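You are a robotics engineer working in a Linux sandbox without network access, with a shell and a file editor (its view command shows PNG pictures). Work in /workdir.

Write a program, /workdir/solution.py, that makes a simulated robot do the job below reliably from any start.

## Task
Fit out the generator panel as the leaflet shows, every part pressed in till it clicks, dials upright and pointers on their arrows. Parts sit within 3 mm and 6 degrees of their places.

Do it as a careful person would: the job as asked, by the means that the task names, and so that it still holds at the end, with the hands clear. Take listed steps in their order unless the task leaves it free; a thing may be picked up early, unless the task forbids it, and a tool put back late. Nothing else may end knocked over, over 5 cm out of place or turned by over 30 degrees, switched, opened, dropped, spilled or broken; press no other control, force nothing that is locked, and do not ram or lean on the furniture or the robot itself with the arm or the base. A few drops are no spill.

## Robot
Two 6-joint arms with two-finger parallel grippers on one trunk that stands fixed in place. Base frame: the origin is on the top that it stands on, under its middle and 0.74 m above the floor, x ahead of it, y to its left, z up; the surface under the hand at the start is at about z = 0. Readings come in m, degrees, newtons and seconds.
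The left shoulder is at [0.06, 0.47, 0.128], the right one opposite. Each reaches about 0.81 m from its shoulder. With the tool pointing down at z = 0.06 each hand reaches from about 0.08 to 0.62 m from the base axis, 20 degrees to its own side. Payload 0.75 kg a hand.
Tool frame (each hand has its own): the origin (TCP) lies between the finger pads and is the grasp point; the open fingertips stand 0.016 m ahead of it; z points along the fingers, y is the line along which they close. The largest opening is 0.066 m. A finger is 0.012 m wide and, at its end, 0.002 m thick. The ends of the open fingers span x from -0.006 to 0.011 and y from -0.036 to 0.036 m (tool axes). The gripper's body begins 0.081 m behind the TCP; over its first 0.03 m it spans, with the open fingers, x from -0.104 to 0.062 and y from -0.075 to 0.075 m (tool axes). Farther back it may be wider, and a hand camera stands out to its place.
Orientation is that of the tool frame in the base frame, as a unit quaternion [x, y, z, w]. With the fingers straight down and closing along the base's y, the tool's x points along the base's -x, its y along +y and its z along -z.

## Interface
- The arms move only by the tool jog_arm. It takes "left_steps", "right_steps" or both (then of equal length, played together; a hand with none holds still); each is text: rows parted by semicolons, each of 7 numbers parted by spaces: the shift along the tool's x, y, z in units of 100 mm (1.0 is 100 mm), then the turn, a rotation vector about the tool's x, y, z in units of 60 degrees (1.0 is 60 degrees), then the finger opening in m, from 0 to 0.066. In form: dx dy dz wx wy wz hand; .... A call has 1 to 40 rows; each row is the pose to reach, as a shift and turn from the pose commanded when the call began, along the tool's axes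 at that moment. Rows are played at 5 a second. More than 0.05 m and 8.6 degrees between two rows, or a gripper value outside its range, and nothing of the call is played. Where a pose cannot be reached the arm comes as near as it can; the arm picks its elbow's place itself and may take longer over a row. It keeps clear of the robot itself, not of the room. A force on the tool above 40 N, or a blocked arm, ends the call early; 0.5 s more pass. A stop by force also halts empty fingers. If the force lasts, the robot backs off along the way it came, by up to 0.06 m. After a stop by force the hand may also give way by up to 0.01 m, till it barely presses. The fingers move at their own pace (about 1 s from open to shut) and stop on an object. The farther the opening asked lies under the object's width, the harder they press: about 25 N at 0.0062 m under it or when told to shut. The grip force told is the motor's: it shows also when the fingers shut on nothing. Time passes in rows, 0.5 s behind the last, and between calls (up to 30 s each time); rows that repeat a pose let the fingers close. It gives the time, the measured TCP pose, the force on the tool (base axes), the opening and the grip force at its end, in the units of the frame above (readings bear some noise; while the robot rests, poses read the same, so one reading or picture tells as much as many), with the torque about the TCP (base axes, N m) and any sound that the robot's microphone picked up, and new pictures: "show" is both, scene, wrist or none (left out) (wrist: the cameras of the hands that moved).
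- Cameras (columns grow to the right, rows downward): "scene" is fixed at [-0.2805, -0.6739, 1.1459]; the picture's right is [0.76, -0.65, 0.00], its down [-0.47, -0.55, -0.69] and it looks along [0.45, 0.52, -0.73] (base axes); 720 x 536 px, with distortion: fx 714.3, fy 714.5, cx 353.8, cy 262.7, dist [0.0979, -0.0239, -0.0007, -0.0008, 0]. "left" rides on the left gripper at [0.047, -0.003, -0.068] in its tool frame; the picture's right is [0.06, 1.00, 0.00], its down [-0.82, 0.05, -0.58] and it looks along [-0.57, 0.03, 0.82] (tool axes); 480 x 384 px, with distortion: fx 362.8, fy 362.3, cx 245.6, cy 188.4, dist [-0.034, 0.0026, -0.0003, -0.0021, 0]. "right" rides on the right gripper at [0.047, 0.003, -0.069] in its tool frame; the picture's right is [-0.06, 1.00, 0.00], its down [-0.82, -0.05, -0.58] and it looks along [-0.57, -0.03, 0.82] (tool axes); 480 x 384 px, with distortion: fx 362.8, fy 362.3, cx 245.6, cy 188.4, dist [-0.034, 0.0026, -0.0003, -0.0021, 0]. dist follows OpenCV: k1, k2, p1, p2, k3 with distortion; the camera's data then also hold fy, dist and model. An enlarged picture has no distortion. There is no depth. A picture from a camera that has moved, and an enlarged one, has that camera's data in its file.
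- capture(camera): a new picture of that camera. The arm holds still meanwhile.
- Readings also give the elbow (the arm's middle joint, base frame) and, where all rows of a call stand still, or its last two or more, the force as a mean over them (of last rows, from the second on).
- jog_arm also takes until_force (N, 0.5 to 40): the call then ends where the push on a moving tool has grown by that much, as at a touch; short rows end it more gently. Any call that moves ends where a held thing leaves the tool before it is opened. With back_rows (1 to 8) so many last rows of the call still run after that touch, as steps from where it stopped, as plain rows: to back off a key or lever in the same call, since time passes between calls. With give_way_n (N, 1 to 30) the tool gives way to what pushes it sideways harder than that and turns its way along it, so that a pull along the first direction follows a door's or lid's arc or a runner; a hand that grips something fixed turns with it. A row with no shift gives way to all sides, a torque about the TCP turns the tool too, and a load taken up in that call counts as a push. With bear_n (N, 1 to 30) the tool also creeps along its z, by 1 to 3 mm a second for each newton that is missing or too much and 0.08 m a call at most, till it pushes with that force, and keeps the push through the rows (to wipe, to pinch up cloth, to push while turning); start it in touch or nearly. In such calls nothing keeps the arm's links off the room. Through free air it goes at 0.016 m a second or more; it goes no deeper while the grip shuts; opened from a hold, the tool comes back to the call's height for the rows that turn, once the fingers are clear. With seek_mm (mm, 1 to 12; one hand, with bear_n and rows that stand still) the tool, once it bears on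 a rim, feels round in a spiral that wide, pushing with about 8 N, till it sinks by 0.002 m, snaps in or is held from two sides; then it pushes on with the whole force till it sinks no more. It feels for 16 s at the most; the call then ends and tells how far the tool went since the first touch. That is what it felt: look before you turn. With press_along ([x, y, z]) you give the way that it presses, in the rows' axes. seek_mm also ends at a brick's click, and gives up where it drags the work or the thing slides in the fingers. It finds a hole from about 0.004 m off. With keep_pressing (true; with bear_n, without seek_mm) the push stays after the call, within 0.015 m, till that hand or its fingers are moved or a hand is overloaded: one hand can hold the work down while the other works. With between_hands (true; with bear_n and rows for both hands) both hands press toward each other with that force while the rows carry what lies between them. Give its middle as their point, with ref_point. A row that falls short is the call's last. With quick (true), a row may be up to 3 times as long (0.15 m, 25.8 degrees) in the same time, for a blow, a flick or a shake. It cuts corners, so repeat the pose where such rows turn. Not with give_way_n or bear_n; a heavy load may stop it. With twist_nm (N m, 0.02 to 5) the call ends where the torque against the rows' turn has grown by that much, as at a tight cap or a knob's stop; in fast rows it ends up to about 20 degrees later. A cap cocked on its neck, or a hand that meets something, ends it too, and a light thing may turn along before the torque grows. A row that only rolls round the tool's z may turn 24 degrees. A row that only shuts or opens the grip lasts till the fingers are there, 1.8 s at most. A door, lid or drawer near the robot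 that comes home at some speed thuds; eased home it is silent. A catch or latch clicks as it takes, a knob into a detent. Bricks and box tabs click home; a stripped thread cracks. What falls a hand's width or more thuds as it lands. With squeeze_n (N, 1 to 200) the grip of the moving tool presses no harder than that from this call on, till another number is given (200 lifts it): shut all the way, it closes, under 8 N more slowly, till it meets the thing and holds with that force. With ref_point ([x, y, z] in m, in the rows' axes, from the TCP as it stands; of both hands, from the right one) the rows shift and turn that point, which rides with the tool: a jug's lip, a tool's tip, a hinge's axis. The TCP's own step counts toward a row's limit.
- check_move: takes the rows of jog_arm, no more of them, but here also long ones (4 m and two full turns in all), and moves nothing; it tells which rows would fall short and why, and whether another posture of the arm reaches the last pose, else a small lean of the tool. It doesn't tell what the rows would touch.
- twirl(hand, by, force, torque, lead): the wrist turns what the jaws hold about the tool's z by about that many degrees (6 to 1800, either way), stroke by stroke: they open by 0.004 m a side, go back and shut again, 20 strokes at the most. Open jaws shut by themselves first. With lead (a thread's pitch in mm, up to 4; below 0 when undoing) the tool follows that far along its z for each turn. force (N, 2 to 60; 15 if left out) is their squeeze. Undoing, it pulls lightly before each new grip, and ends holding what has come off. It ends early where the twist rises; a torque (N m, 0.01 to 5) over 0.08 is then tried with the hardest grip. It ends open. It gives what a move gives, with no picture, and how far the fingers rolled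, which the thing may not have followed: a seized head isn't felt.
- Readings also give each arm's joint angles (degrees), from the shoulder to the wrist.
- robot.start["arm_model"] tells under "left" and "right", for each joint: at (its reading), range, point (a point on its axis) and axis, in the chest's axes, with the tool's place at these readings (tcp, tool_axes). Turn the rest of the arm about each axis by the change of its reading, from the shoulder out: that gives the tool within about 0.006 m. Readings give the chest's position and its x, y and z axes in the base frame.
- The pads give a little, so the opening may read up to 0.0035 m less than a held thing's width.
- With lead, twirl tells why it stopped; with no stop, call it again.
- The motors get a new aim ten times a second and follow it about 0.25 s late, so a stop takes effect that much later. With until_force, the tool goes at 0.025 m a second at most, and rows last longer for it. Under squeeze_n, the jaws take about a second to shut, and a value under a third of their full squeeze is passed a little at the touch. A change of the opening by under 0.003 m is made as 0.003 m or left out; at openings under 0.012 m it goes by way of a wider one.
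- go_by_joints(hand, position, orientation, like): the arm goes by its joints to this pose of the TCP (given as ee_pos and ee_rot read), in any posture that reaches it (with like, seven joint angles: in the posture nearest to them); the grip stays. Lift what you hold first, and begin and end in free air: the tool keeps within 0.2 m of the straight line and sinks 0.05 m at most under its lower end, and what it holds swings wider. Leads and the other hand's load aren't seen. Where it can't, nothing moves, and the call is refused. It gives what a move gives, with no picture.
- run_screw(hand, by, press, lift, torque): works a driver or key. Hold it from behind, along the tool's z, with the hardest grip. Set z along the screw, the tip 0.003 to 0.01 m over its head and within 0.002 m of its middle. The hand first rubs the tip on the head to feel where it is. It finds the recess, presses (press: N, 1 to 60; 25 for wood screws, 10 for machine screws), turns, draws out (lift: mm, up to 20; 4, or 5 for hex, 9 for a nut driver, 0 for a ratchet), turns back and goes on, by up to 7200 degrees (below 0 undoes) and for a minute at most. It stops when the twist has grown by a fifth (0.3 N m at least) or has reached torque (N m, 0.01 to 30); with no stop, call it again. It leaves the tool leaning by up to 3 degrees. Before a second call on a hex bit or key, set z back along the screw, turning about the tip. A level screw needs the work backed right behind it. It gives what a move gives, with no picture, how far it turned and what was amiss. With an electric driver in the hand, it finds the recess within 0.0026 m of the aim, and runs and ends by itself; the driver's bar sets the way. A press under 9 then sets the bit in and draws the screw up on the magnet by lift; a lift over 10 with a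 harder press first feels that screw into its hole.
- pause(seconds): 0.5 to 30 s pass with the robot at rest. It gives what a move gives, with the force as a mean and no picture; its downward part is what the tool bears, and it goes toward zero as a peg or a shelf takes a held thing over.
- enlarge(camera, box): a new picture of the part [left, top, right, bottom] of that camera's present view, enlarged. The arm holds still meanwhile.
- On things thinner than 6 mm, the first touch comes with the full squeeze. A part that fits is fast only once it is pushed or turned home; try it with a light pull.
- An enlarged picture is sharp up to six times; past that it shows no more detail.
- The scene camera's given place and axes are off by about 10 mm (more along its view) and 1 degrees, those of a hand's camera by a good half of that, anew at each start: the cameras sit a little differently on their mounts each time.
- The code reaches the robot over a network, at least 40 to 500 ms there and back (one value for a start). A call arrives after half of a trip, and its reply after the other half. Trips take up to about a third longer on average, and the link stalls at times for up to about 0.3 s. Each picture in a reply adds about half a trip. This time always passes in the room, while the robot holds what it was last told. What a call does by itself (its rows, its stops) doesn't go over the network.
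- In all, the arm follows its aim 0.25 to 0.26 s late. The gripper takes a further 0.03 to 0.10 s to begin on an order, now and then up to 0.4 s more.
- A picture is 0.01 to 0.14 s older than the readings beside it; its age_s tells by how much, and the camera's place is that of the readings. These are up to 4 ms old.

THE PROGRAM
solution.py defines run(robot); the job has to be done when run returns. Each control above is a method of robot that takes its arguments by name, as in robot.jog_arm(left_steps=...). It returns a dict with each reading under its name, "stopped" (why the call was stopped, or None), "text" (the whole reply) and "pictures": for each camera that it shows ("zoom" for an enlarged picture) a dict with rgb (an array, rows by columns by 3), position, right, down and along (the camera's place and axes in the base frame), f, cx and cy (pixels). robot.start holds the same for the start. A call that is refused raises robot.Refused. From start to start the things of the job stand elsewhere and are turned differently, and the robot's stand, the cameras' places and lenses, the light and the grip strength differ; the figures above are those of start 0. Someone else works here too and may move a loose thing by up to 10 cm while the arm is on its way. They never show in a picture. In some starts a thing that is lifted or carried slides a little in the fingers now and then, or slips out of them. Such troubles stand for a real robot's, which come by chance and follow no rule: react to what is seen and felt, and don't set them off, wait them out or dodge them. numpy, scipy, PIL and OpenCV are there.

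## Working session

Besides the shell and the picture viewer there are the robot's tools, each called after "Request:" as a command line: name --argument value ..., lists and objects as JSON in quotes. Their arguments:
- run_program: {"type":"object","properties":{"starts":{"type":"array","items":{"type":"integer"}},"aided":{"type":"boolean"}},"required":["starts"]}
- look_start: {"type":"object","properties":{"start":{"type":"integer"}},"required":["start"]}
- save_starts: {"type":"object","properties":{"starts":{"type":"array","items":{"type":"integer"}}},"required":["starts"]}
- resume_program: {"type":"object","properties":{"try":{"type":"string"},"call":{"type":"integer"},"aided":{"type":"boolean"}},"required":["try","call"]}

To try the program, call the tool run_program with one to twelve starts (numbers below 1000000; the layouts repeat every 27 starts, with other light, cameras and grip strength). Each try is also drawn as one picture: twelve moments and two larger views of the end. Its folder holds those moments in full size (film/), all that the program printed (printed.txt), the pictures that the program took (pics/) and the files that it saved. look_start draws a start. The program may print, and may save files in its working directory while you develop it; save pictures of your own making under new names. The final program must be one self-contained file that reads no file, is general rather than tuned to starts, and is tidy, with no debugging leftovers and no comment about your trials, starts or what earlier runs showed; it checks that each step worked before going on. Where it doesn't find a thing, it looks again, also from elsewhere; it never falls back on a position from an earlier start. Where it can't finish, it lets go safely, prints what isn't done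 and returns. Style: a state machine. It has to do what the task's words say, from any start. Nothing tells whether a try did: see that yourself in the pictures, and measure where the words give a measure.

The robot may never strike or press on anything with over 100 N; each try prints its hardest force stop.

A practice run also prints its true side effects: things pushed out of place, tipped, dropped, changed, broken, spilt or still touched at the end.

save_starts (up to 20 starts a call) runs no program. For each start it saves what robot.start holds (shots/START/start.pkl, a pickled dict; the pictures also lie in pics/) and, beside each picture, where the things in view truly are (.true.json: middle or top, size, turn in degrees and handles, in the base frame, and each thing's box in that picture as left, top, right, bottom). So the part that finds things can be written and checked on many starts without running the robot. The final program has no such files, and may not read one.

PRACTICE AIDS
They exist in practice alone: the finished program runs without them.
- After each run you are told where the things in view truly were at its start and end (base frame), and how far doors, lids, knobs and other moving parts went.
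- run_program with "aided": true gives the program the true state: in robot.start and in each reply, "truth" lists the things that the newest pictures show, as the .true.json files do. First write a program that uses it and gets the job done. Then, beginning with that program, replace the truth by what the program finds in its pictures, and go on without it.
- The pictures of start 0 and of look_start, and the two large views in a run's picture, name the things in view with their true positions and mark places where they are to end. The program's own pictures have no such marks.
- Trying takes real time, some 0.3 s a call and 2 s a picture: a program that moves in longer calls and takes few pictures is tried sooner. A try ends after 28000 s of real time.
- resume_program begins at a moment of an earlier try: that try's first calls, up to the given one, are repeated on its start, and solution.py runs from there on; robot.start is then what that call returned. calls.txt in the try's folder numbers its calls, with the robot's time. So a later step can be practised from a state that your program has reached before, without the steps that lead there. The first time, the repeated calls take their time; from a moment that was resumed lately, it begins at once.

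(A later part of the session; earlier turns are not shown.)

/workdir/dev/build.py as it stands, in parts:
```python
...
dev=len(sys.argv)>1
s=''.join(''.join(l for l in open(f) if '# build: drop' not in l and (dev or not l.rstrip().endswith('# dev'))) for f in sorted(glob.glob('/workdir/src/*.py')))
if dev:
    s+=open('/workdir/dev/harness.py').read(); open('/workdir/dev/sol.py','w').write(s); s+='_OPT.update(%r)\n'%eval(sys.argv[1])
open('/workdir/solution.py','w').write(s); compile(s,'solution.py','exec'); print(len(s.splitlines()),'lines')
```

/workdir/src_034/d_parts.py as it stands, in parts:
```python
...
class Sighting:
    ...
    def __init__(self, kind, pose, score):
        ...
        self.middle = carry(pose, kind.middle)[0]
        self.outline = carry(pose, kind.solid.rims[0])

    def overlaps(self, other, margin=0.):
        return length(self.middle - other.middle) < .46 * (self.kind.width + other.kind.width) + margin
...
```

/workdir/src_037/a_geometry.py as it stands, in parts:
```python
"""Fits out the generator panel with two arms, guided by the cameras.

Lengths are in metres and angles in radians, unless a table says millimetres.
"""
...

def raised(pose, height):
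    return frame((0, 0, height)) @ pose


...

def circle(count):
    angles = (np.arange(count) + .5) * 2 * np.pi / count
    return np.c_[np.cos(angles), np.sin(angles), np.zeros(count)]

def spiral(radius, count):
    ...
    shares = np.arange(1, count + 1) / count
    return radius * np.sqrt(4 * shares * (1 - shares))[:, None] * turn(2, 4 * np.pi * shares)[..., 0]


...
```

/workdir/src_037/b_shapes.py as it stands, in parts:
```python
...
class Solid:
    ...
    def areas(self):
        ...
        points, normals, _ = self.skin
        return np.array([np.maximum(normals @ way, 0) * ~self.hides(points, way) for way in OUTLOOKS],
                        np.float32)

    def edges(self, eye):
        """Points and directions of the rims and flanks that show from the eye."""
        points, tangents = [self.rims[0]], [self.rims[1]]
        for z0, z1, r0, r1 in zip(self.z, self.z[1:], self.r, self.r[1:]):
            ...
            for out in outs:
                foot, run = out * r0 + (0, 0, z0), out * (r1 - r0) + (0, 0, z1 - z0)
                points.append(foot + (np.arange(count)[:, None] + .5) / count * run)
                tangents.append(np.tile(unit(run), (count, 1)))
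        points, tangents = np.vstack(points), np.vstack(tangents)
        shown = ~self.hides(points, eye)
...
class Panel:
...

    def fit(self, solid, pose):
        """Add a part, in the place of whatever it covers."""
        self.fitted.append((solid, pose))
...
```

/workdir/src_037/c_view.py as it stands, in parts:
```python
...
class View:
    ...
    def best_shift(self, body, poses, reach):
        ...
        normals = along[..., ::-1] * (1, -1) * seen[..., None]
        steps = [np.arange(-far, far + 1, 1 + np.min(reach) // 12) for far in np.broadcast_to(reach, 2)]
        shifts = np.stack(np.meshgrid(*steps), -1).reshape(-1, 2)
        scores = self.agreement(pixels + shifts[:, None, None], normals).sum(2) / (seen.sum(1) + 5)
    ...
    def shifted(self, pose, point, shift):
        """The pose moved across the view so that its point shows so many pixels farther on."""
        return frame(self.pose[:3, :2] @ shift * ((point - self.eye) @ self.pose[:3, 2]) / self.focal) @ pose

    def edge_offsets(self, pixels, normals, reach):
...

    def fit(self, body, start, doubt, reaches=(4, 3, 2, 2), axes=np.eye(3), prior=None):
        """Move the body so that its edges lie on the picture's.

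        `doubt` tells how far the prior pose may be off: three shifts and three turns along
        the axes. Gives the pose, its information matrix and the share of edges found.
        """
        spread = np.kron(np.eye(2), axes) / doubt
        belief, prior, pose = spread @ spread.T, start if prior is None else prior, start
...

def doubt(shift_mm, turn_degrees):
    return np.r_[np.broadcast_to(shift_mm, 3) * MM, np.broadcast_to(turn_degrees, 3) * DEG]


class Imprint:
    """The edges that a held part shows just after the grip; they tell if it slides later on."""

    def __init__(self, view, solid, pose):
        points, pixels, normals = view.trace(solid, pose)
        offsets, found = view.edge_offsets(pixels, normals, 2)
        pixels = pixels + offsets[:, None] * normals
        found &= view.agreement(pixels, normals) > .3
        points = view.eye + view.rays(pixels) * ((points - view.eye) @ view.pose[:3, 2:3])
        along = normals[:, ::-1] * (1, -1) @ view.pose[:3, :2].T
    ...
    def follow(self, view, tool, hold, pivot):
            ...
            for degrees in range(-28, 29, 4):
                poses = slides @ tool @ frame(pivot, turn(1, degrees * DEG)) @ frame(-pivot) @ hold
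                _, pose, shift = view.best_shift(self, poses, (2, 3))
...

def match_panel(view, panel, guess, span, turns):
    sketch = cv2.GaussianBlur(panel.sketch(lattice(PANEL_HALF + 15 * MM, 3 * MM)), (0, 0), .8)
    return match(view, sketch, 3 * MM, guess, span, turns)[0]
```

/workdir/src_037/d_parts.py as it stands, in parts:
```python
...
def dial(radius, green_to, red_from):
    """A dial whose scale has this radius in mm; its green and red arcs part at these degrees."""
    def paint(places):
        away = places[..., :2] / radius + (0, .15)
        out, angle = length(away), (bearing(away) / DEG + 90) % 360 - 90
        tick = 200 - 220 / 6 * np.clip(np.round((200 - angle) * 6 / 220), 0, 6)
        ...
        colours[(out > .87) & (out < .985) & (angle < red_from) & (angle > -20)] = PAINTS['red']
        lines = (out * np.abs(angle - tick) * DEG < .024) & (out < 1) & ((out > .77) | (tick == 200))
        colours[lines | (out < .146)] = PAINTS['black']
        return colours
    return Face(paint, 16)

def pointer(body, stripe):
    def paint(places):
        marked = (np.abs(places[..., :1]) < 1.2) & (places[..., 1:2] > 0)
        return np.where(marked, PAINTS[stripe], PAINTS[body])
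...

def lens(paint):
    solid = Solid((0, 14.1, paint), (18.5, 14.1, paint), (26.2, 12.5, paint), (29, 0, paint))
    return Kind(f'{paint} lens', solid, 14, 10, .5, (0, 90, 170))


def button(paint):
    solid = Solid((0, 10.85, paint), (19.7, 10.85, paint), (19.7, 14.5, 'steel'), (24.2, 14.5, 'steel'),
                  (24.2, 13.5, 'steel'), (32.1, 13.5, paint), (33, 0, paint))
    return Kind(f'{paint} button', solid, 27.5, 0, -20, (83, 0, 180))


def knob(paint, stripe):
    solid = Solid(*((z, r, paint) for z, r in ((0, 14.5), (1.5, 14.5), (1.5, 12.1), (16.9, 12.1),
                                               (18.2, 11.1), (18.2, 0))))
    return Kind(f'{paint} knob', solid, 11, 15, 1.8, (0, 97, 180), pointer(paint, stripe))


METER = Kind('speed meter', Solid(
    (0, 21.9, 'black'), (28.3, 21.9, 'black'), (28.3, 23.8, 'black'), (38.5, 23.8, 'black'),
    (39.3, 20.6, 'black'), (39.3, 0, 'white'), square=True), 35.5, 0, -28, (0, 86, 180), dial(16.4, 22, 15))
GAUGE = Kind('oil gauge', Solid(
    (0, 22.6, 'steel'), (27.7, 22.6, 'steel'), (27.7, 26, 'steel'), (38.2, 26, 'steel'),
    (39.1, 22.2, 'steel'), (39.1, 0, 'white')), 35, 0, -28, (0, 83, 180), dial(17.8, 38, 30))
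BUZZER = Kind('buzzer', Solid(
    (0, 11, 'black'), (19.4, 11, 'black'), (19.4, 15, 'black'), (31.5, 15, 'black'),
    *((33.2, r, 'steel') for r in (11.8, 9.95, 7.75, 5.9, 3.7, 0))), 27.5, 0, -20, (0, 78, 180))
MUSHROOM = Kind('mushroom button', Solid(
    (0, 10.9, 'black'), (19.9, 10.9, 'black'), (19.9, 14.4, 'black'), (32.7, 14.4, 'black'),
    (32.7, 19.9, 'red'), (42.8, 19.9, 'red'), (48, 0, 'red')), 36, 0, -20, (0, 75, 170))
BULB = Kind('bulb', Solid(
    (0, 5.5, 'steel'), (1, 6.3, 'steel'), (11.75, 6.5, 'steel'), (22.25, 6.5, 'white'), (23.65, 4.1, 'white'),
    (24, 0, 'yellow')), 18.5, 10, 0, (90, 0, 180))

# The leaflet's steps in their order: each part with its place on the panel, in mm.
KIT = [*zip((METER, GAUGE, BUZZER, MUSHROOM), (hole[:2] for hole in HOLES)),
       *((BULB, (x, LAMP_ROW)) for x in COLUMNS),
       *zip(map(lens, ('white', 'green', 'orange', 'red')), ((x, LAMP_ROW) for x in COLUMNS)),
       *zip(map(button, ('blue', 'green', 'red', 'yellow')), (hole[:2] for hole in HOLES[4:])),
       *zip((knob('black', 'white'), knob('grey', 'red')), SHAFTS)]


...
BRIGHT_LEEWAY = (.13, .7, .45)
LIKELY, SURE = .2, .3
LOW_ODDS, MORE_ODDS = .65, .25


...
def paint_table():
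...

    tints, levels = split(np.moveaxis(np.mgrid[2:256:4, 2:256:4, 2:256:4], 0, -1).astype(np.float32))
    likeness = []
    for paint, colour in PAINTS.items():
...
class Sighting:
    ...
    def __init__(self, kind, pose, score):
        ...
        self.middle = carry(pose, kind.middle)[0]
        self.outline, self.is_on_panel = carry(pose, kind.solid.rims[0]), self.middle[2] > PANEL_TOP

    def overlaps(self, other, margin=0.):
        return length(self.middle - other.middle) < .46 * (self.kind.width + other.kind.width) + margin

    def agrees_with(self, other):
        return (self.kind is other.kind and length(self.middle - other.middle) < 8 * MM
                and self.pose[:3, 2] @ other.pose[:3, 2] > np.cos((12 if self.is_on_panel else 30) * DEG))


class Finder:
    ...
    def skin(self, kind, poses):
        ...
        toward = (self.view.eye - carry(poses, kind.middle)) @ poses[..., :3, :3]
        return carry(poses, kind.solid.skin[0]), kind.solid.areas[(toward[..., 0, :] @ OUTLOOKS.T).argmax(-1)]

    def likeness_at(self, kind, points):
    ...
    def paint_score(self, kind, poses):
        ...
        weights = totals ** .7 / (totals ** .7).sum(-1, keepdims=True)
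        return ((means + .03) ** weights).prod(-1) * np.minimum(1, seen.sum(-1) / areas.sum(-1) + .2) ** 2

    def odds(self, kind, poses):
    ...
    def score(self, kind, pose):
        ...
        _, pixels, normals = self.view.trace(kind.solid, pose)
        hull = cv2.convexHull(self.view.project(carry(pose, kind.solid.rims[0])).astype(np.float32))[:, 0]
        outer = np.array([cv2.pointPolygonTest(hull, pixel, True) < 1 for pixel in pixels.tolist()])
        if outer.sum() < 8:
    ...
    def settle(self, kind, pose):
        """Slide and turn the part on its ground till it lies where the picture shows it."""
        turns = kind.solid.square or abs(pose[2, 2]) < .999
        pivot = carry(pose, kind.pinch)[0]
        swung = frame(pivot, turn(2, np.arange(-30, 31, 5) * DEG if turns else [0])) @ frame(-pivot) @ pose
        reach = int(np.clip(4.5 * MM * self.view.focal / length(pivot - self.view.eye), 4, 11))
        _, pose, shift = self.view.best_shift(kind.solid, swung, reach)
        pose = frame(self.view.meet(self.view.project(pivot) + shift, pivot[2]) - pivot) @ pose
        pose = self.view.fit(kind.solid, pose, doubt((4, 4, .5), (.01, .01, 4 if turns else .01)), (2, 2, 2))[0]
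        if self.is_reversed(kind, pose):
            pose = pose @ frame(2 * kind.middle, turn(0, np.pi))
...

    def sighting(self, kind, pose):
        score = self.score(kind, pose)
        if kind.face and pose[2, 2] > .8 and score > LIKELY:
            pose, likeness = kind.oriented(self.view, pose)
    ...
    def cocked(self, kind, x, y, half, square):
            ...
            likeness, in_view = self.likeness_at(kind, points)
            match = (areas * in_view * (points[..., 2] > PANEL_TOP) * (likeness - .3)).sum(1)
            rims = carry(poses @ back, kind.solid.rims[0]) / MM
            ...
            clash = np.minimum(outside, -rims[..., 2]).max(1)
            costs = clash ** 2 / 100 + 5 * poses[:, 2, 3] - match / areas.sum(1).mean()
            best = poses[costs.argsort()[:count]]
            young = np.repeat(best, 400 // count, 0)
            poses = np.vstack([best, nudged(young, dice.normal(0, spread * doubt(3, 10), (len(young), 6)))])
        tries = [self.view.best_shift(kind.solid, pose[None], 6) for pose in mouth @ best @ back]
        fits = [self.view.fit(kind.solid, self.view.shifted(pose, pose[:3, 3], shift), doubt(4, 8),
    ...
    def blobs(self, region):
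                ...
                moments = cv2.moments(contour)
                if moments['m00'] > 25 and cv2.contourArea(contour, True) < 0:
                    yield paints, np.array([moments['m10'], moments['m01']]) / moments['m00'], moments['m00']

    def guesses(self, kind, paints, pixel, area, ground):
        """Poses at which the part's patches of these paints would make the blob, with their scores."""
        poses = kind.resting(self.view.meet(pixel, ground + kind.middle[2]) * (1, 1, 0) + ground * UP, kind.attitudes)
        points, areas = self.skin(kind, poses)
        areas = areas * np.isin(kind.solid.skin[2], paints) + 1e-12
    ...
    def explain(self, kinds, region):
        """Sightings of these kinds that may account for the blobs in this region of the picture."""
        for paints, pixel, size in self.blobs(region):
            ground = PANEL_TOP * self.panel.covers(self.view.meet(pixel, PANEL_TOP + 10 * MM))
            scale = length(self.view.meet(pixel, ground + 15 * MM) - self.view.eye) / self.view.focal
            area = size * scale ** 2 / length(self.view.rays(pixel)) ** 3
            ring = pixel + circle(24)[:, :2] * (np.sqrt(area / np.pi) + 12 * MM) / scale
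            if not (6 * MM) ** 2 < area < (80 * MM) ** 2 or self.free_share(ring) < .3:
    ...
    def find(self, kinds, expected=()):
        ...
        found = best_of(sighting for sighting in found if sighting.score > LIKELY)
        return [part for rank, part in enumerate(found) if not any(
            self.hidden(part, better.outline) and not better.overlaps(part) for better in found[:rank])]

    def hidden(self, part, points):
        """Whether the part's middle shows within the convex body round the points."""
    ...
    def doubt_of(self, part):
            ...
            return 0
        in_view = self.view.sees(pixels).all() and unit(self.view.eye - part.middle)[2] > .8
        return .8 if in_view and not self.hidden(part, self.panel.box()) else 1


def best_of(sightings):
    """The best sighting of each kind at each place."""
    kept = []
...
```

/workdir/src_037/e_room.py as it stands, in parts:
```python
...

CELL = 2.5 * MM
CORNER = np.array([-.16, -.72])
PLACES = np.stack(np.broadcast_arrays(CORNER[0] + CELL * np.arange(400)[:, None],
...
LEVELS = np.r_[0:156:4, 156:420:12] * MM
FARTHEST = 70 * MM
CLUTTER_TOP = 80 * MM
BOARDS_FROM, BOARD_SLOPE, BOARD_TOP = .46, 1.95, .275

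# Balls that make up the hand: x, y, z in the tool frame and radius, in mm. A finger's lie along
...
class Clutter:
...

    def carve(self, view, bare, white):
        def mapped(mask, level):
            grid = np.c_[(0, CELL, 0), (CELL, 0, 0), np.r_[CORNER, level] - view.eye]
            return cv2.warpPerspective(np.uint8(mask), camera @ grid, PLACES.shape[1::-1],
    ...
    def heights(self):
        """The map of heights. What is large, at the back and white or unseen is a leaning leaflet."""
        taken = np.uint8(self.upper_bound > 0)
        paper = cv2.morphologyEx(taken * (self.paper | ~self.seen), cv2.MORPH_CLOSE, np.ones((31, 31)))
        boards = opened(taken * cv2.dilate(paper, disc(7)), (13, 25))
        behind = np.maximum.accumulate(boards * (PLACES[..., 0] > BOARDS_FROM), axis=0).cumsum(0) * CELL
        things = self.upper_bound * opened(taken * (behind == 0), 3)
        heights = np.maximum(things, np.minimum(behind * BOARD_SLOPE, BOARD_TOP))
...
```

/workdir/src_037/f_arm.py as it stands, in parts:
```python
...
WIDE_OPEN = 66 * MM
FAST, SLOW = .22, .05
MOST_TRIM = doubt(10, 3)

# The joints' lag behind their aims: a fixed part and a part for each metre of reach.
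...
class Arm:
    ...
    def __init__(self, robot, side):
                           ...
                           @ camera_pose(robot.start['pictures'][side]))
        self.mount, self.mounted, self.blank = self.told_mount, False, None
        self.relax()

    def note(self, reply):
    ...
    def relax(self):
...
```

```bash
cd /workdir && cat > /tmp/e.py <<'EOF'
import sys; sys.path.insert(0,'/workdir/dev'); from sub import sub
A,B,C,D,E,F,G,H,I=('a_geometry.py b_shapes.py c_view.py d_parts.py e_room.py f_arm.py g_plan.py h_scene.py i_job.py').split()
sub(A,'''"""Fits out the generator panel with two arms, guided by the cameras.

Lengths''','''"""Fits out the generator panel with two arms, guided by the cameras on their hands.

The arms first learn their own errors on the panel, and survey the table. Then each part is taken
in the leaflet's order, stood up or handed on by way of the table where need be, lined up with its
socket by sight, and pressed in till its click is heard. `Job`, at the end, is the state machine.

Lengths''')
sub(A,'''    return radius * np.sqrt(4 * shares * (1 - shares))[:, None] * turn(2, 4 * np.pi * shares)[..., 0]
''','''    outs = radius * np.sqrt(4 * shares * (1 - shares))
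    return outs[:, None] * turn(2, 4 * np.pi * shares)[..., 0]
''')
sub(A,'''def circle(count):
''','''def circle(count):
    """Points spread evenly round the level unit circle."""
''')
sub(A,'''def raised(pose, height):
    return frame((0, 0, height)) @ pose
''','''def doubt(shift_mm, turn_degrees):
    """How far a pose may be off, as three shifts and three turns."""
    return np.r_[np.broadcast_to(shift_mm, 3) * MM, np.broadcast_to(turn_degrees, 3) * DEG]


def raised(pose, height):
    return frame((0, 0, height)) @ pose


def swung(pose, pivot, axes):
    """The pose turned about a point."""
    return frame(pivot, axes) @ frame(-pivot) @ pose
''')
sub(C,'''def doubt(shift_mm, turn_degrees):
    return np.r_[np.broadcast_to(shift_mm, 3) * MM, np.broadcast_to(turn_degrees, 3) * DEG]


''','')
sub(B,'''        return np.array([np.maximum(normals @ way, 0) * ~self.hides(points, way) for way in OUTLOOKS],
                        np.float32)
''','''        return np.float32([np.maximum(normals @ way, 0) * ~self.hides(points, way)
                           for way in OUTLOOKS])
''')
sub(B,'''                foot, run = out * r0 + (0, 0, z0), out * (r1 - r0) + (0, 0, z1 - z0)
                points.append(foot + (np.arange(count)[:, None] + .5) / count * run)
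                tangents.append(np.tile(unit(run), (count, 1)))
''','''                foot, flank = out * r0 + (0, 0, z0), out * (r1 - r0) + (0, 0, z1 - z0)
                points.append(foot + (np.arange(count)[:, None] + .5) / count * flank)
                tangents.append(np.tile(unit(flank), (count, 1)))
''')
sub(B,'''    def edges(self, eye):
        points, tangents = [self.flat[0]]''','''    def edges(self, eye):
        """Points and directions of the edges that show from the eye."""
        points, tangents = [self.flat[0]]''')
sub(B,'''    def fit(self, solid, pose):
        """Add a part, in the place of whatever it covers."""''','''    def add(self, solid, pose):
        """Add a fitted part, in the place of whatever it covers."""''')
sub(I,'bench.panel.fit(kind.solid','bench.panel.add(kind.solid')
sub(C,'''        steps = [np.arange(-far, far + 1, 1 + np.min(reach) // 12) for far in np.broadcast_to(reach, 2)]
''','''        stride = 1 + np.min(reach) // 12
        steps = [np.arange(-far, far + 1, stride) for far in np.broadcast_to(reach, 2)]
''')
sub(C,'''        return frame(self.pose[:3, :2] @ shift * ((point - self.eye) @ self.pose[:3, 2]) / self.focal) @ pose
''','''        depth = (point - self.eye) @ self.pose[:3, 2]
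        return frame(self.pose[:3, :2] @ shift * depth / self.focal) @ pose
''')
sub(C,'def fit(self, body, start, doubt, reaches','def fit(self, body, start, leeway, reaches')
sub(C,"`doubt` tells how far","`leeway` tells how far")
sub(C,"np.kron(np.eye(2), axes) / doubt","np.kron(np.eye(2), axes) / leeway")
sub(C,"poses = slides @ tool @ frame(pivot, turn(1, degrees * DEG)) @ frame(-pivot) @ hold","poses = slides @ tool @ swung(hold, pivot, turn(1, degrees * DEG))")
sub(C,'''def match_panel(view, panel, guess, span, turns):
''','''def match_panel(view, panel, guess, span, turns):
    """The panel's rough pose, within the span and these turns of the guess."""
''')
# parts
sub(D,'''        lines = (out * np.abs(angle - tick) * DEG < .024) & (out < 1) & ((out > .77) | (tick == 200))
        colours[lines | (out < .146)] = PAINTS['black']
''','''        lines = (out * np.abs(angle - tick) * DEG < .024) & (out < 1)
        colours[lines & ((out > .77) | (tick == 200)) | (out < .146)] = PAINTS['black']
''')
sub(D,'''    def paint(places):
        away = places''','''    def paint(places):
        """The arcs, the ticks, the hub and the needle at rest."""
        away = places''')
sub(D,'''def pointer(body, stripe):
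''','''def pointer(body, stripe):
    """A knob's top with its stripe."""
''')
sub(D,'''    solid = Solid((0, 10.85, paint), (19.7, 10.85, paint), (19.7, 14.5, 'steel'), (24.2, 14.5, 'steel'),
                  (24.2, 13.5, 'steel'), (32.1, 13.5, paint), (33, 0, paint))
''','''    solid = Solid((0, 10.85, paint), (19.7, 10.85, paint), (19.7, 14.5, 'steel'),
                  (24.2, 14.5, 'steel'), (24.2, 13.5, 'steel'), (32.1, 13.5, paint), (33, 0, paint))
''')
s=open('/workdir/src/'+D).read()
a=s.index("def lens(paint):"); b=s.index("# The leaflet's steps")
s=s[:a]+'''def lens(paint):
    solid = Solid((0, 14.1, paint), (18.5, 14.1, paint), (26.2, 12.5, paint), (29, 0, paint))
    return Kind(f'{paint} lens', solid, pinch=14, mouth=10, seat=.5, tilts=(0, 90, 170))


def button(paint):
    solid = Solid((0, 10.85, paint), (19.7, 10.85, paint), (19.7, 14.5, 'steel'),
                  (24.2, 14.5, 'steel'), (24.2, 13.5, 'steel'), (32.1, 13.5, paint), (33, 0, paint))
    return Kind(f'{paint} button', solid, pinch=27.5, mouth=0, seat=-20, tilts=(83, 0, 180))


def knob(paint, stripe):
    solid = Solid((0, 14.5, paint), (1.5, 14.5, paint), (1.5, 12.1, paint), (16.9, 12.1, paint),
                  (18.2, 11.1, paint), (18.2, 0, paint))
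    return Kind(f'{paint} knob', solid, pinch=11, mouth=15, seat=1.8, tilts=(0, 97, 180),
                face=pointer(paint, stripe))


METER = Kind(
    'speed meter',
    Solid((0, 21.9, 'black'), (28.3, 21.9, 'black'), (28.3, 23.8, 'black'), (38.5, 23.8, 'black'),
          (39.3, 20.6, 'black'), (39.3, 0, 'white'), square=True),
    pinch=35.5, mouth=0, seat=-28, tilts=(0, 86, 180), face=dial(16.4, 22, 15))
GAUGE = Kind(
    'oil gauge',
    Solid((0, 22.6, 'steel'), (27.7, 22.6, 'steel'), (27.7, 26, 'steel'), (38.2, 26, 'steel'),
          (39.1, 22.2, 'steel'), (39.1, 0, 'white')),
    pinch=35, mouth=0, seat=-28, tilts=(0, 83, 180), face=dial(17.8, 38, 30))
BUZZER = Kind(
    'buzzer',
    Solid((0, 11, 'black'), (19.4, 11, 'black'), (19.4, 15, 'black'), (31.5, 15, 'black'),
          *((33.2, r, 'steel') for r in (11.8, 9.95, 7.75, 5.9, 3.7, 0))),
    pinch=27.5, mouth=0, seat=-20, tilts=(0, 78, 180))
MUSHROOM = Kind(
    'mushroom button',
    Solid((0, 10.9, 'black'), (19.9, 10.9, 'black'), (19.9, 14.4, 'black'), (32.7, 14.4, 'black'),
          (32.7, 19.9, 'red'), (42.8, 19.9, 'red'), (48, 0, 'red')),
    pinch=36, mouth=0, seat=-20, tilts=(0, 75, 170))
BULB = Kind(
    'bulb',
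    Solid((0, 5.5, 'steel'), (1, 6.3, 'steel'), (11.75, 6.5, 'steel'), (22.25, 6.5, 'white'),
          (23.65, 4.1, 'white'), (24, 0, 'yellow')),
    pinch=18.5, mouth=10, seat=0, tilts=(90, 0, 180))

'''+s[b:]
open('/workdir/src/'+D,'w').write(s)
sub(D,'''LIKELY, SURE = .2, .3
LOW_ODDS, MORE_ODDS = .65, .25
''','''LIKELY, SURE = .2, .3  # scores of sightings
LOW_ODDS, MORE_ODDS = .65, .25  # that a part lies at an unusual tilt, and more once it may have
''')
sub(D,'''    tints, levels = split(np.moveaxis(np.mgrid[2:256:4, 2:256:4, 2:256:4], 0, -1).astype(np.float32))
''','''    tints, levels = split(np.float32(np.moveaxis(np.mgrid[2:256:4, 2:256:4, 2:256:4], 0, -1)))
''')
sub(D,'''        self.outline, self.is_on_panel = carry(pose, kind.solid.rims[0]), self.middle[2] > PANEL_TOP
''','''        self.outline = carry(pose, kind.solid.rims[0])
        self.is_on_panel = self.middle[2] > PANEL_TOP
''')
sub(D,'''        return length(self.middle - other.middle) < .46 * (self.kind.width + other.kind.width) + margin
''','''        least = .46 * (self.kind.width + other.kind.width)
        return length(self.middle - other.middle) < least + margin
''')
sub(D,'''        return (self.kind is other.kind and length(self.middle - other.middle) < 8 * MM
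                and self.pose[:3, 2] @ other.pose[:3, 2] > np.cos((12 if self.is_on_panel else 30) * DEG))
''','''        leeway = (12 if self.is_on_panel else 30) * DEG
        return (self.kind is other.kind and length(self.middle - other.middle) < 8 * MM
                and self.pose[:3, 2] @ other.pose[:3, 2] > np.cos(leeway))
''')
sub(D,'''        return carry(poses, kind.solid.skin[0]), kind.solid.areas[(toward[..., 0, :] @ OUTLOOKS.T).argmax(-1)]
''','''        outlooks = (toward[..., 0, :] @ OUTLOOKS.T).argmax(-1)
        return carry(poses, kind.solid.skin[0]), kind.solid.areas[outlooks]
''')
sub(D,'''        return ((means + .03) ** weights).prod(-1) * np.minimum(1, seen.sum(-1) / areas.sum(-1) + .2) ** 2
''','''        showing = np.minimum(1, seen.sum(-1) / areas.sum(-1) + .2)
        return ((means + .03) ** weights).prod(-1) * showing ** 2
''')
sub(D,'''        hull = cv2.convexHull(self.view.project(carry(pose, kind.solid.rims[0])).astype(np.float32))[:, 0]
''','''        hull = cv2.convexHull(np.float32(self.view.project(carry(pose, kind.solid.rims[0]))))[:, 0]
''')
sub(D,'''        turns = kind.solid.square or abs(pose[2, 2]) < .999
        pivot = carry(pose, kind.pinch)[0]
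        swung = frame(pivot, turn(2, np.arange(-30, 31, 5) * DEG if turns else [0])) @ frame(-pivot) @ pose
        reach = int(np.clip(4.5 * MM * self.view.focal / length(pivot - self.view.eye), 4, 11))
        _, pose, shift = self.view.best_shift(kind.solid, swung, reach)
        pose = frame(self.view.meet(self.view.project(pivot) + shift, pivot[2]) - pivot) @ pose
        pose = self.view.fit(kind.solid, pose, doubt((4, 4, .5), (.01, .01, 4 if turns else .01)), (2, 2, 2))[0]
''','''        view, pivot = self.view, carry(pose, kind.pinch)[0]
        turns = kind.solid.square or abs(pose[2, 2]) < .999
        poses = swung(pose, pivot, turn(2, np.arange(-30, 31, 5) * DEG if turns else [0]))
        reach = int(np.clip(4.5 * MM * view.focal / length(pivot - view.eye), 4, 11))
        _, pose, shift = view.best_shift(kind.solid, poses, reach)
        pose = frame(view.meet(view.project(pivot) + shift, pivot[2]) - pivot) @ pose
        leeway = doubt((4, 4, .5), (.01, .01, 4 if turns else .01))
        pose = view.fit(kind.solid, pose, leeway, (2, 2, 2))[0]
''')
sub(D,'''    def sighting(self, kind, pose):
''','''    def sighting(self, kind, pose):
        """The sighting of a part at this pose, turned as its face shows."""
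''')
sub(D,"            match = (areas * in_view","            likeness = (areas * in_view")
sub(D,"- match / areas.sum(1).mean()","- likeness / areas.sum(1).mean()")
sub(D,'''            poses = np.vstack([best, nudged(young, dice.normal(0, spread * doubt(3, 10), (len(young), 6)))])
''','''            changes = dice.normal(0, spread * doubt(3, 10), (len(young), 6))
            poses = np.vstack([best, nudged(young, changes)])
''')
sub(D,'''                if moments['m00'] > 25 and cv2.contourArea(contour, True) < 0:
                    yield paints, np.array([moments['m10'], moments['m01']]) / moments['m00'], moments['m00']
''','''                area = moments['m00']
                if area > 25 and cv2.contourArea(contour, True) < 0:
                    yield paints, np.array([moments['m10'], moments['m01']]) / area, area
''')
sub(D,'''        """Poses at which the part's patches of these paints would make the blob, with their scores."""
        poses = kind.resting(self.view.meet(pixel, ground + kind.middle[2]) * (1, 1, 0) + ground * UP, kind.attitudes)
''','''        """Scored poses at which the part's patches of these paints would make the blob."""
        place = self.view.meet(pixel, ground + kind.middle[2]) * (1, 1, 0) + ground * UP
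        poses = kind.resting(place, kind.attitudes)
''')
sub(D,'''        for paints, pixel, size in self.blobs(region):
            ground = PANEL_TOP * self.panel.covers(self.view.meet(pixel, PANEL_TOP + 10 * MM))
            scale = length(self.view.meet(pixel, ground + 15 * MM) - self.view.eye) / self.view.focal
            area = size * scale ** 2 / length(self.view.rays(pixel)) ** 3
''','''        view = self.view
        for paints, pixel, size in self.blobs(region):
            ground = PANEL_TOP * self.panel.covers(view.meet(pixel, PANEL_TOP + 10 * MM))
            scale = length(view.meet(pixel, ground + 15 * MM) - view.eye) / view.focal
            area = size * scale ** 2 / length(view.rays(pixel)) ** 3
''')
sub(D,'''        return [part for rank, part in enumerate(found) if not any(
            self.hidden(part, better.outline) and not better.overlaps(part) for better in found[:rank])]
''','''        return [part for rank, part in enumerate(found)
                if not any(self.hidden(part, better.outline) and not better.overlaps(part)
                           for better in found[:rank])]
''')
# room
sub(E,'''    def carve(self, view, bare, white):
''','''    def carve(self, view, bare, white):
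        """Take in where the view shows bare table, and where something white."""
''')
sub(E,'''        """The map of heights. What is large, at the back and white or unseen is a leaning leaflet."""
        taken = np.uint8(self.upper_bound > 0)
        paper = cv2.morphologyEx(taken * (self.paper | ~self.seen), cv2.MORPH_CLOSE, np.ones((31, 31)))
        boards = opened(taken * cv2.dilate(paper, disc(7)), (13, 25))
        behind = np.maximum.accumulate(boards * (PLACES[..., 0] > BOARDS_FROM), axis=0).cumsum(0) * CELL
''','''        """The map of heights. What is large, far and white or unseen is a leaning leaflet."""
        taken = np.uint8(self.upper_bound > 0)
        paper = taken * (self.paper | ~self.seen)
        paper = cv2.dilate(cv2.morphologyEx(paper, cv2.MORPH_CLOSE, np.ones((31, 31))), disc(7))
        boards = opened(taken * paper, (13, 25)) * (PLACES[..., 0] > BOARDS_FROM)
        behind = np.maximum.accumulate(boards, axis=0).cumsum(0) * CELL
''')
sub(E,'''CELL = 2.5 * MM
''','''# The map of heights over the table: its cells' places, and the levels at which gaps are kept.
CELL = 2.5 * MM
''')
sub(E,'''FARTHEST = 70 * MM
CLUTTER_TOP = 80 * MM
BOARDS_FROM, BOARD_SLOPE, BOARD_TOP = .46, 1.95, .275
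''','''FARTHEST = 70 * MM  # the greatest gap that is told
CLUTTER_TOP = 80 * MM  # the height assumed wherever no bare table has been seen
BOARDS_FROM, BOARD_SLOPE, BOARD_TOP = .46, 1.95, .275  # a leaning leaflet's least x and its shape
''')
# arm
sub(F,"self.mount, self.mounted, self.blank = self.told_mount, False, None","self.mount, self.mounted, self.hand_view = self.told_mount, False, None")
sub(F,'''    def note(self, reply):
''','''    def note(self, reply):
        """Take in the readings and the sounds."""
''')
sub(F,'''            hand=self.side, position=pose[:3, 3].tolist(), like=self.reply[self.side + '_joint angles'],
            orientation=Rotation.from_matrix(pose[:3, :3]).as_quat().tolist()))
''','''            hand=self.side, position=pose[:3, 3].tolist(),
            orientation=Rotation.from_matrix(pose[:3, :3]).as_quat().tolist(),
            like=self.reply[self.side + '_joint angles']))
''')
sub(F,'''        trim = np.zeros(6) if correction is None else np.clip(self.trim + correction * miss, -MOST_TRIM, MOST_TRIM)
''','''        trim = np.zeros(6) if correction is None else self.trim + correction * miss
        trim = np.clip(trim, -MOST_TRIM, MOST_TRIM)
''')
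sub(F,'''        tools, aimed = links(self.side, path)[0], links(self.side, aims)[0]
        steps, jumps = change_to(tools[1:], tools[:-1]), change_to(aimed[1:], aimed[:-1])
        effort = np.maximum.reduce([length(steps[:, :3]) * 5 / speed, length(jumps[:, :3]) * 5 / FAST,
                                    length(jumps[:, 3:]) / (7 * DEG),
                                    np.abs(np.diff(aims, axis=0)).max(1) / (8 * DEG)])
        clock = np.r_[0, np.cumsum(effort + 1e-9)]
        shares = np.r_[.4, .8, np.ones(max(0, int(clock[-1] - 1.4))), .8, .4] if clock[-1] > 1 else np.r_[.7, .3]
        ticks = np.cumsum(shares) / shares.sum() * clock[-1]
        self.play(np.stack([np.interp(ticks, clock, column) for column in aims.T], 1))
''','''        self.play(self.paced(path, aims, speed))

    def paced(self, path, aims, speed):
        """The aims, one to a row, that take the tool along the path with a soft start and end."""
        tools, aimed = links(self.side, path)[0], links(self.side, aims)[0]
        steps, jumps = change_to(tools[1:], tools[:-1]), change_to(aimed[1:], aimed[:-1])
        rows = np.maximum.reduce([
            length(steps[:, :3]) * ROW_RATE / speed, length(jumps[:, :3]) * ROW_RATE / FAST,
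            length(jumps[:, 3:]) / (7 * DEG), np.abs(np.diff(aims, axis=0)).max(1) / (8 * DEG)])
        clock = np.r_[0, np.cumsum(rows + 1e-9)]
        steady = np.ones(max(0, int(clock[-1] - 1.4)))
        shares = np.r_[.4, .8, steady, .8, .4] if clock[-1] > 1 else np.r_[.7, .3]
        ticks = np.cumsum(shares) / shares.sum() * clock[-1]
        return np.stack([np.interp(ticks, clock, column) for column in aims.T], 1)
''')
sub(F,'''FAST, SLOW = .22, .05
MOST_TRIM = doubt(10, 3)
''','''ROW_RATE, MOST_ROWS = 5, 40
FAST, SLOW = .22, .05  # m a second
MOST_TRIM = doubt(10, 3)  # by which the aim is moved to make up for misses
''')
sub(F,'''            poses = inverse(links(self.side, self.aim)[0]) @ links(self.side, aims[:40])[0]
''','''            poses = inverse(links(self.side, self.aim)[0]) @ links(self.side, aims[:MOST_ROWS])[0]
''')
sub(F,'''            halt = self.reply['stopped'] or 'out of reach' in self.reply['text'] and 'out of reach'
''','''            halt = 'out of reach' if 'out of reach' in self.reply['text'] else self.reply['stopped']
''')
sub(F,'''        change = change_to(goal, start)
        self.follow(joints_for(self.side, nudged(start, np.linspace(0, change, 9)[1:])), speed, correction)
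''','''        poses = nudged(start, np.linspace(0, change_to(goal, start), 9)[1:])
        self.follow(joints_for(self.side, poses), speed, correction)
''')
sub(F,'''        aims, clicks = joints_for(self.side, frame(shifts) @ links(self.side, self.aim)[0]), self.clicks
''','''        aims = joints_for(self.side, frame(shifts) @ links(self.side, self.aim)[0])
        clicks = self.clicks
''')
sub(F,'''        if self.blank is None:
            self.blank = View(picture, self.mount)
            self.blank.clear = cv2''','''        if self.hand_view is None:
            self.hand_view = View(picture, self.mount)
            self.hand_view.clear = cv2''')
sub(F,'''        seen = [self.blank.sees(self.blank.project(carry(self.mount @ inverse(camera), spots + rise * UP)))
                for rise in (0, 30 * MM)]
''','''        view, into_hand = self.hand_view, self.mount @ inverse(camera)
        seen = [view.sees(view.project(carry(into_hand, spots + rise * UP)))
                for rise in (0, 30 * MM)]
''')
sub(F,'''def calibrate(arms, sightings, panel_pose):
    """Find the joints' errors and the panel's pose that explain all sightings of the panel."""
''','''def calibrate(arms, records, panel_pose):
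    """Find the joints' errors and the panel's pose that explain all its recorded views."""
''')
sub(F,'''    def misfit(x):
''','''    def misfit(x):
        """The priors' and the views' misfits; a view that is far off counts for less."""
''')
sub(F,"for side, read, seen, weight in sightings:","for side, read, seen, weight in records:")
# plan
sub(G,'''PINCH, TIP = np.array([3.7, 0, 11]) * MM, 5 * MM
FINGER_ROOM, TIGHT_ROOM = 16 * MM, 9 * MM
HEADINGS = np.arange(24) * 15 * DEG
LEAST_LEAN, MOST_LEAN, SOCKET_LEAN = -52, 45, 30
''','''# Where the pads pinch, in the tool frame, and how far the fingertips reach past that.
PINCH, TIP = np.array([3.7, 0, 11]) * MM, 5 * MM
FINGER_ROOM, TIGHT_ROOM = 16 * MM, 9 * MM  # by which the fingers open wider than a part
HEADINGS = np.arange(24) * 15 * DEG
LEAST_LEAN, MOST_LEAN, SOCKET_LEAN = -52, 45, 30  # degrees
''')
sub(G,'''OFF_SQUARE = np.array([*itertools.product((0, -8, 8, -15, 15, -23, 23, -30, 30), (0, -10, 10, -20, 20))])
''','''OFF_SQUARE = np.array([*itertools.product((0, -8, 8, -15, 15, -23, 23, -30, 30),
                                          (0, -10, 10, -20, 20))])
''')
sub(G,'''"""All ways to hold the part: by its sides, its axis at an angle to the fingers, or by its ends."""''','''"""All ways to hold the part: by its sides, at any angle to the fingers, or by its ends."""''')
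sub(G,'''            spins = turn(2, skews * DEG) @ Rotation.from_rotvec(rolls[:, None] * DEG * pose[:3, 2]).as_matrix()
            tools, shorts = grasps(kind, stance, pose, spins @ cocked @ self.axes(stance, heading))
''','''            rolled = Rotation.from_rotvec(rolls[:, None] * DEG * pose[:3, 2]).as_matrix()
            axes = turn(2, skews * DEG) @ rolled @ cocked @ self.axes(stance, heading)
            tools, shorts = grasps(kind, stance, pose, axes)
''')
sub(G,'''    """Finds the cheapest chain of legs that ends with the part in its socket."""
''','''    """Finds the cheapest chain of legs that ends with the part in its socket.

    `spots` are the free places on the table, and `whim(count)` gives random extra costs.
    """
''')
sub(G,'''    def offer(self, side, stance, cost, landing):
''','''    def offer(self, side, stance, cost, landing):
        """Keep this landing if it is the cheapest way on for a part that is held so."""
''')
# scene
sub(H,'''PANEL_AREA = np.array([.3, .14, PANEL_TOP])
''','''FIRST_LOOK = np.array([.3, .14, PANEL_TOP])  # the middle of the table's part that both arms reach
''')
sub(H,'''    def room(self, without=None):
''','''    def room(self, without=None):
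        """All that stands in the arms' way, but for one part."""
''')
sub(H,'''        strays = [stray for stray in self.sightings if not any(stray.overlaps(part, 15 * MM) for part in parts)]
''','''        strays = [stray for stray in self.sightings
                  if not any(stray.overlaps(part, 15 * MM) for part in parts)]
''')
sub(H,"PANEL_AREA + lattice","FIRST_LOOK + lattice")
sub(H,'''            pose = match_panel(view, self.panel, frame(PANEL_AREA), .22, np.arange(0, 360, 5) * DEG)
            pose, _, share = view.fit(self.panel, pose, doubt((20, 20, 15), (3, 3, 5)), (10, 7, 5, 4, 3, 2, 2))
''','''            pose = match_panel(view, self.panel, frame(FIRST_LOOK), .22, np.arange(0, 360, 5) * DEG)
            leeway = doubt((20, 20, 15), (3, 3, 5))
            pose, _, share = view.fit(self.panel, pose, leeway, WIDE_SEARCH[1:])
''')
sub(H,'''                self.panel.pose = frame(view.meet(view.project(pose[:3, 3]), PANEL_TOP),
                                        turn(2, bearing(pose[:3, 0])))
''','''                self.panel.pose = levelled(view, pose)
''')
sub(H,'''                pose = frame(view.meet(view.project(pose[:3, 3]), PANEL_TOP),
                             turn(2, bearing(pose[:3, 0])))
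                if length(carry(pose, panel.corners) - carry(panel.pose, panel.corners)).max() > 3 * MM:
''','''                pose = levelled(view, pose)
                moves = carry(pose, panel.corners) - carry(panel.pose, panel.corners)
                if length(moves).max() > 3 * MM:
''')
sub(H,'''class Bench:
''','''def levelled(view, pose):
    """The pose of a panel that stands flat on the table and shows as if it were at this one."""
    return frame(view.meet(view.project(pose[:3, 3]), PANEL_TOP), turn(2, bearing(pose[:3, 0])))


class Bench:
''')
sub(H,'''            novelty = np.min([length((joints - other) * (2, 1.5, 1, 1.5, 1, .5)) for other in used] or [0], 0)
            used.append(joints[np.argmax(3 * novelty - (3 if used else 15) * cameras[:, 2, 2] - arm.effort(joints) / 2)])
''','''            novelty = np.min([length((joints - other) * (2, 1.5, 1, 1.5, 1, .5))
                              for other in used] or [0], 0)
            steepness = -cameras[:, 2, 2] * (3 if used else 15)
            used.append(joints[np.argmax(3 * novelty + steepness - arm.effort(joints) / 2)])
''')
sub(H,'''                records.append((side, arm.read, inverse(view.pose) @ pose, np.linalg.cholesky(inverse(spread)).T))
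''','''                weight = np.linalg.cholesky(inverse(spread)).T
                records.append((side, arm.read, inverse(view.pose) @ pose, weight))
''')
sub(H,'''            again = max((new.score for new in found if new.kind is old.kind and new.overlaps(old)), default=0)
''','''            again = max((new.score for new in found if new.kind is old.kind and new.overlaps(old)),
                        default=0)
''')
sub(H,'''        targets = PLACES[70:340:28, 170:540:28].reshape(-1, 3) + (*self.dice.uniform(-.03, .03, 2), 0)
''','''        jitter = *self.dice.uniform(-.03, .03, 2), 0
        targets = PLACES[70:340:28, 170:540:28].reshape(-1, 3) + jitter
''')
sub(H,'''            joints, cameras = arm.viewpoints(room, targets, .3, (-15, 0, 18, 35), self.dice.random())
            options += [(side, *option, arm.would_see(option[1], spots)) for option in zip(joints, cameras)]
''','''            viewpoints = arm.viewpoints(room, targets, .3, (-15, 0, 18, 35), self.dice.random())
            options += [(side, joints, camera, arm.would_see(camera, spots))
                        for joints, camera in zip(*viewpoints)]
''')
sub(H,'''            needs[done] = np.maximum(needs[done] - .5, 0) * (sample(bare, view.project(spots[done])) == 0)
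''','''            in_doubt = sample(bare, view.project(spots[done])) == 0
            needs[done] = np.maximum(needs[done] - .5, 0) * in_doubt
''')
sub(H,'''    def use(self, room, side):
''','''    def use(self, room, side):
        """Make this arm the one that is out."""
''')
# job
sub(I,'''        pose = frame(middle + closing * (closing @ (tool[:3, 3] - middle)) - axes @ kind.middle, axes)
''','''        middle = middle + closing * (closing @ (tool[:3, 3] - middle))
        pose = frame(middle - axes @ kind.middle, axes)
''')
sub(I,'''"""The tool's pose that rests the held part on its spot, as squarely as there is room for."""''','''"""The tool's pose that rests the held part on its spot, as squarely as room allows."""''')
sub(I,'''        swung = frame(pivot, turn(2, angles)) @ frame(-pivot) @ part.pose
        _, pose, shift = view.best_shift(kind.solid, swung, 11)
''','''        _, pose, shift = view.best_shift(kind.solid, swung(part.pose, pivot, turn(2, angles)), 11)
''')
sub(I,'''MOST_TROUBLES, MOST_STATES = 14, 150
HOVER, DIP = 36 * MM, 7 * MM
HOVER_SHARES = np.c_[[1, 1.3, 1.6, 2, .7]]
PRESS_FORCES, MOST_PUSHES = np.array([12, 18]), 4
''','''MOST_TROUBLES, MOST_STATES, MOST_PUSHES = 14, 150, 4  # for one part
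HOVER = 36 * MM  # how far the hand first stays off its goal
HOVER_SHARES = np.c_[[1, 1.3, 1.6, 2, .7]]  # of that distance, in the order in which they are tried
DIP = 7 * MM  # how far a part is let into its socket to see that it enters
PRESS_FORCES = np.array([12, 18])  # N
''')
sub(I,'''    def run(self, state):
''','''    def run(self, state):
        """Go from state to state; any trouble leads to `recover`, too much of it to `give_up`."""
''')
sub(I,'''    def finish(self):
''','''    def finish(self):
        """Take the hand clear of the panel."""
''')
sub(I,'''    def settle(self, imprinted):
''','''    def settle(self, imprinted):
        """Take this as the imprint's pose in the tool frame."""
''')
EOF
python3 /tmp/e.py && python3 dev/build.py && python3 dev/lint.py; grep -n "blank\|PANEL_AREA" src/*.py dev/*.py | head
```

```text
2366 lines
dev/sol.py:1187:        self.mount, self.mounted, self.blank = self.told_mount, False, None
dev/sol.py:1336:        if self.blank is None:
dev/sol.py:1337:            self.blank = View(picture, self.mount)
dev/sol.py:1338:            self.blank.clear = cv2.erode(view.clear, disc(41), borderValue=0)
dev/sol.py:1348:        seen = [self.blank.sees(self.blank.project(carry(self.mount @ inverse(camera), spots + rise * UP)))
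dev/sol.py:1597:PANEL_AREA = np.array([.3, .14, PANEL_TOP])
dev/sol.py:1676:        room, targets = self.room(), PANEL_AREA + lattice(np.full(2, .05), .05).reshape(-1, 3)
dev/sol.py:1678:            pose = match_panel(view, self.panel, frame(PANEL_AREA), .22, np.arange(0, 360, 5) * DEG)
```

```bash
cd /workdir && cat > /tmp/e.py <<'EOF'
import sys; sys.path.insert(0,'/workdir/dev'); from sub import sub
H,I='h_scene.py','i_job.py'
sub(H,'''        sides, joints, cameras, covered = map(np.array, zip(*options))
''','''        if not options:
            return
        sides, joints, cameras, covered = map(np.array, zip(*options))
''')
sub(I,'''        self.bench, self.refusal = Bench(robot), robot.Refused
''','''        self.bench = Bench(robot)
        self.faults = Trouble, robot.Refused, ValueError  # the last where a search has no options
''')
sub(I,"except (Trouble, self.refusal) as trouble:","except self.faults as trouble:")
EOF
python3 /tmp/e.py && python3 dev/build.py && python3 dev/lint.py && python3 dev/build.py "dict(until=2600)"
```

```text
2369 lines
2517 lines
```

Request:
look_start --start 38

```text
time_s: 0.0
left_ee_pos: [0.2917, 0.301, 0.323]
left_ee_rot: [0.0, 1.0, 0.003, -0.003]
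left_ft_force: [-1.1, 0.7, -0.7]
left_moment: [0.0, 0.05, -0.01]
left_opening: 0.066
left_gripper_force: 0.0
left_joint angles: [36.1, -10.8, 0.0, 83.6, 0.0, 107.7, 36.0]
left_elbow: [0.0621, 0.469, 0.434]
right_ee_pos: [0.3958, -0.4705, 0.2051]
right_ee_rot: [-0.001, 1.0, -0.002, -0.004]
right_ft_force: [0.0, -0.2, -0.9]
right_moment: [-0.01, -0.05, 0.02]
right_opening: 0.066
right_gripper_force: 0.1
right_joint angles: [0.0, -3.9, 0.0, 99.0, -0.2, 85.4, -0.1]
right_elbow: [0.0991, -0.47, 0.431]
chest position: [0.0, 0.0003, 0.1279]
chest axes: [[1.0, 0.0, 0.0], [0.0, 1.0, 0.0], [0.0, 0.0, 1.0]]
pictures: runs/038_start38/pics/000_scene.png, runs/038_start38/pics/000_right.png, runs/038_start38/pics/000_left.png
```

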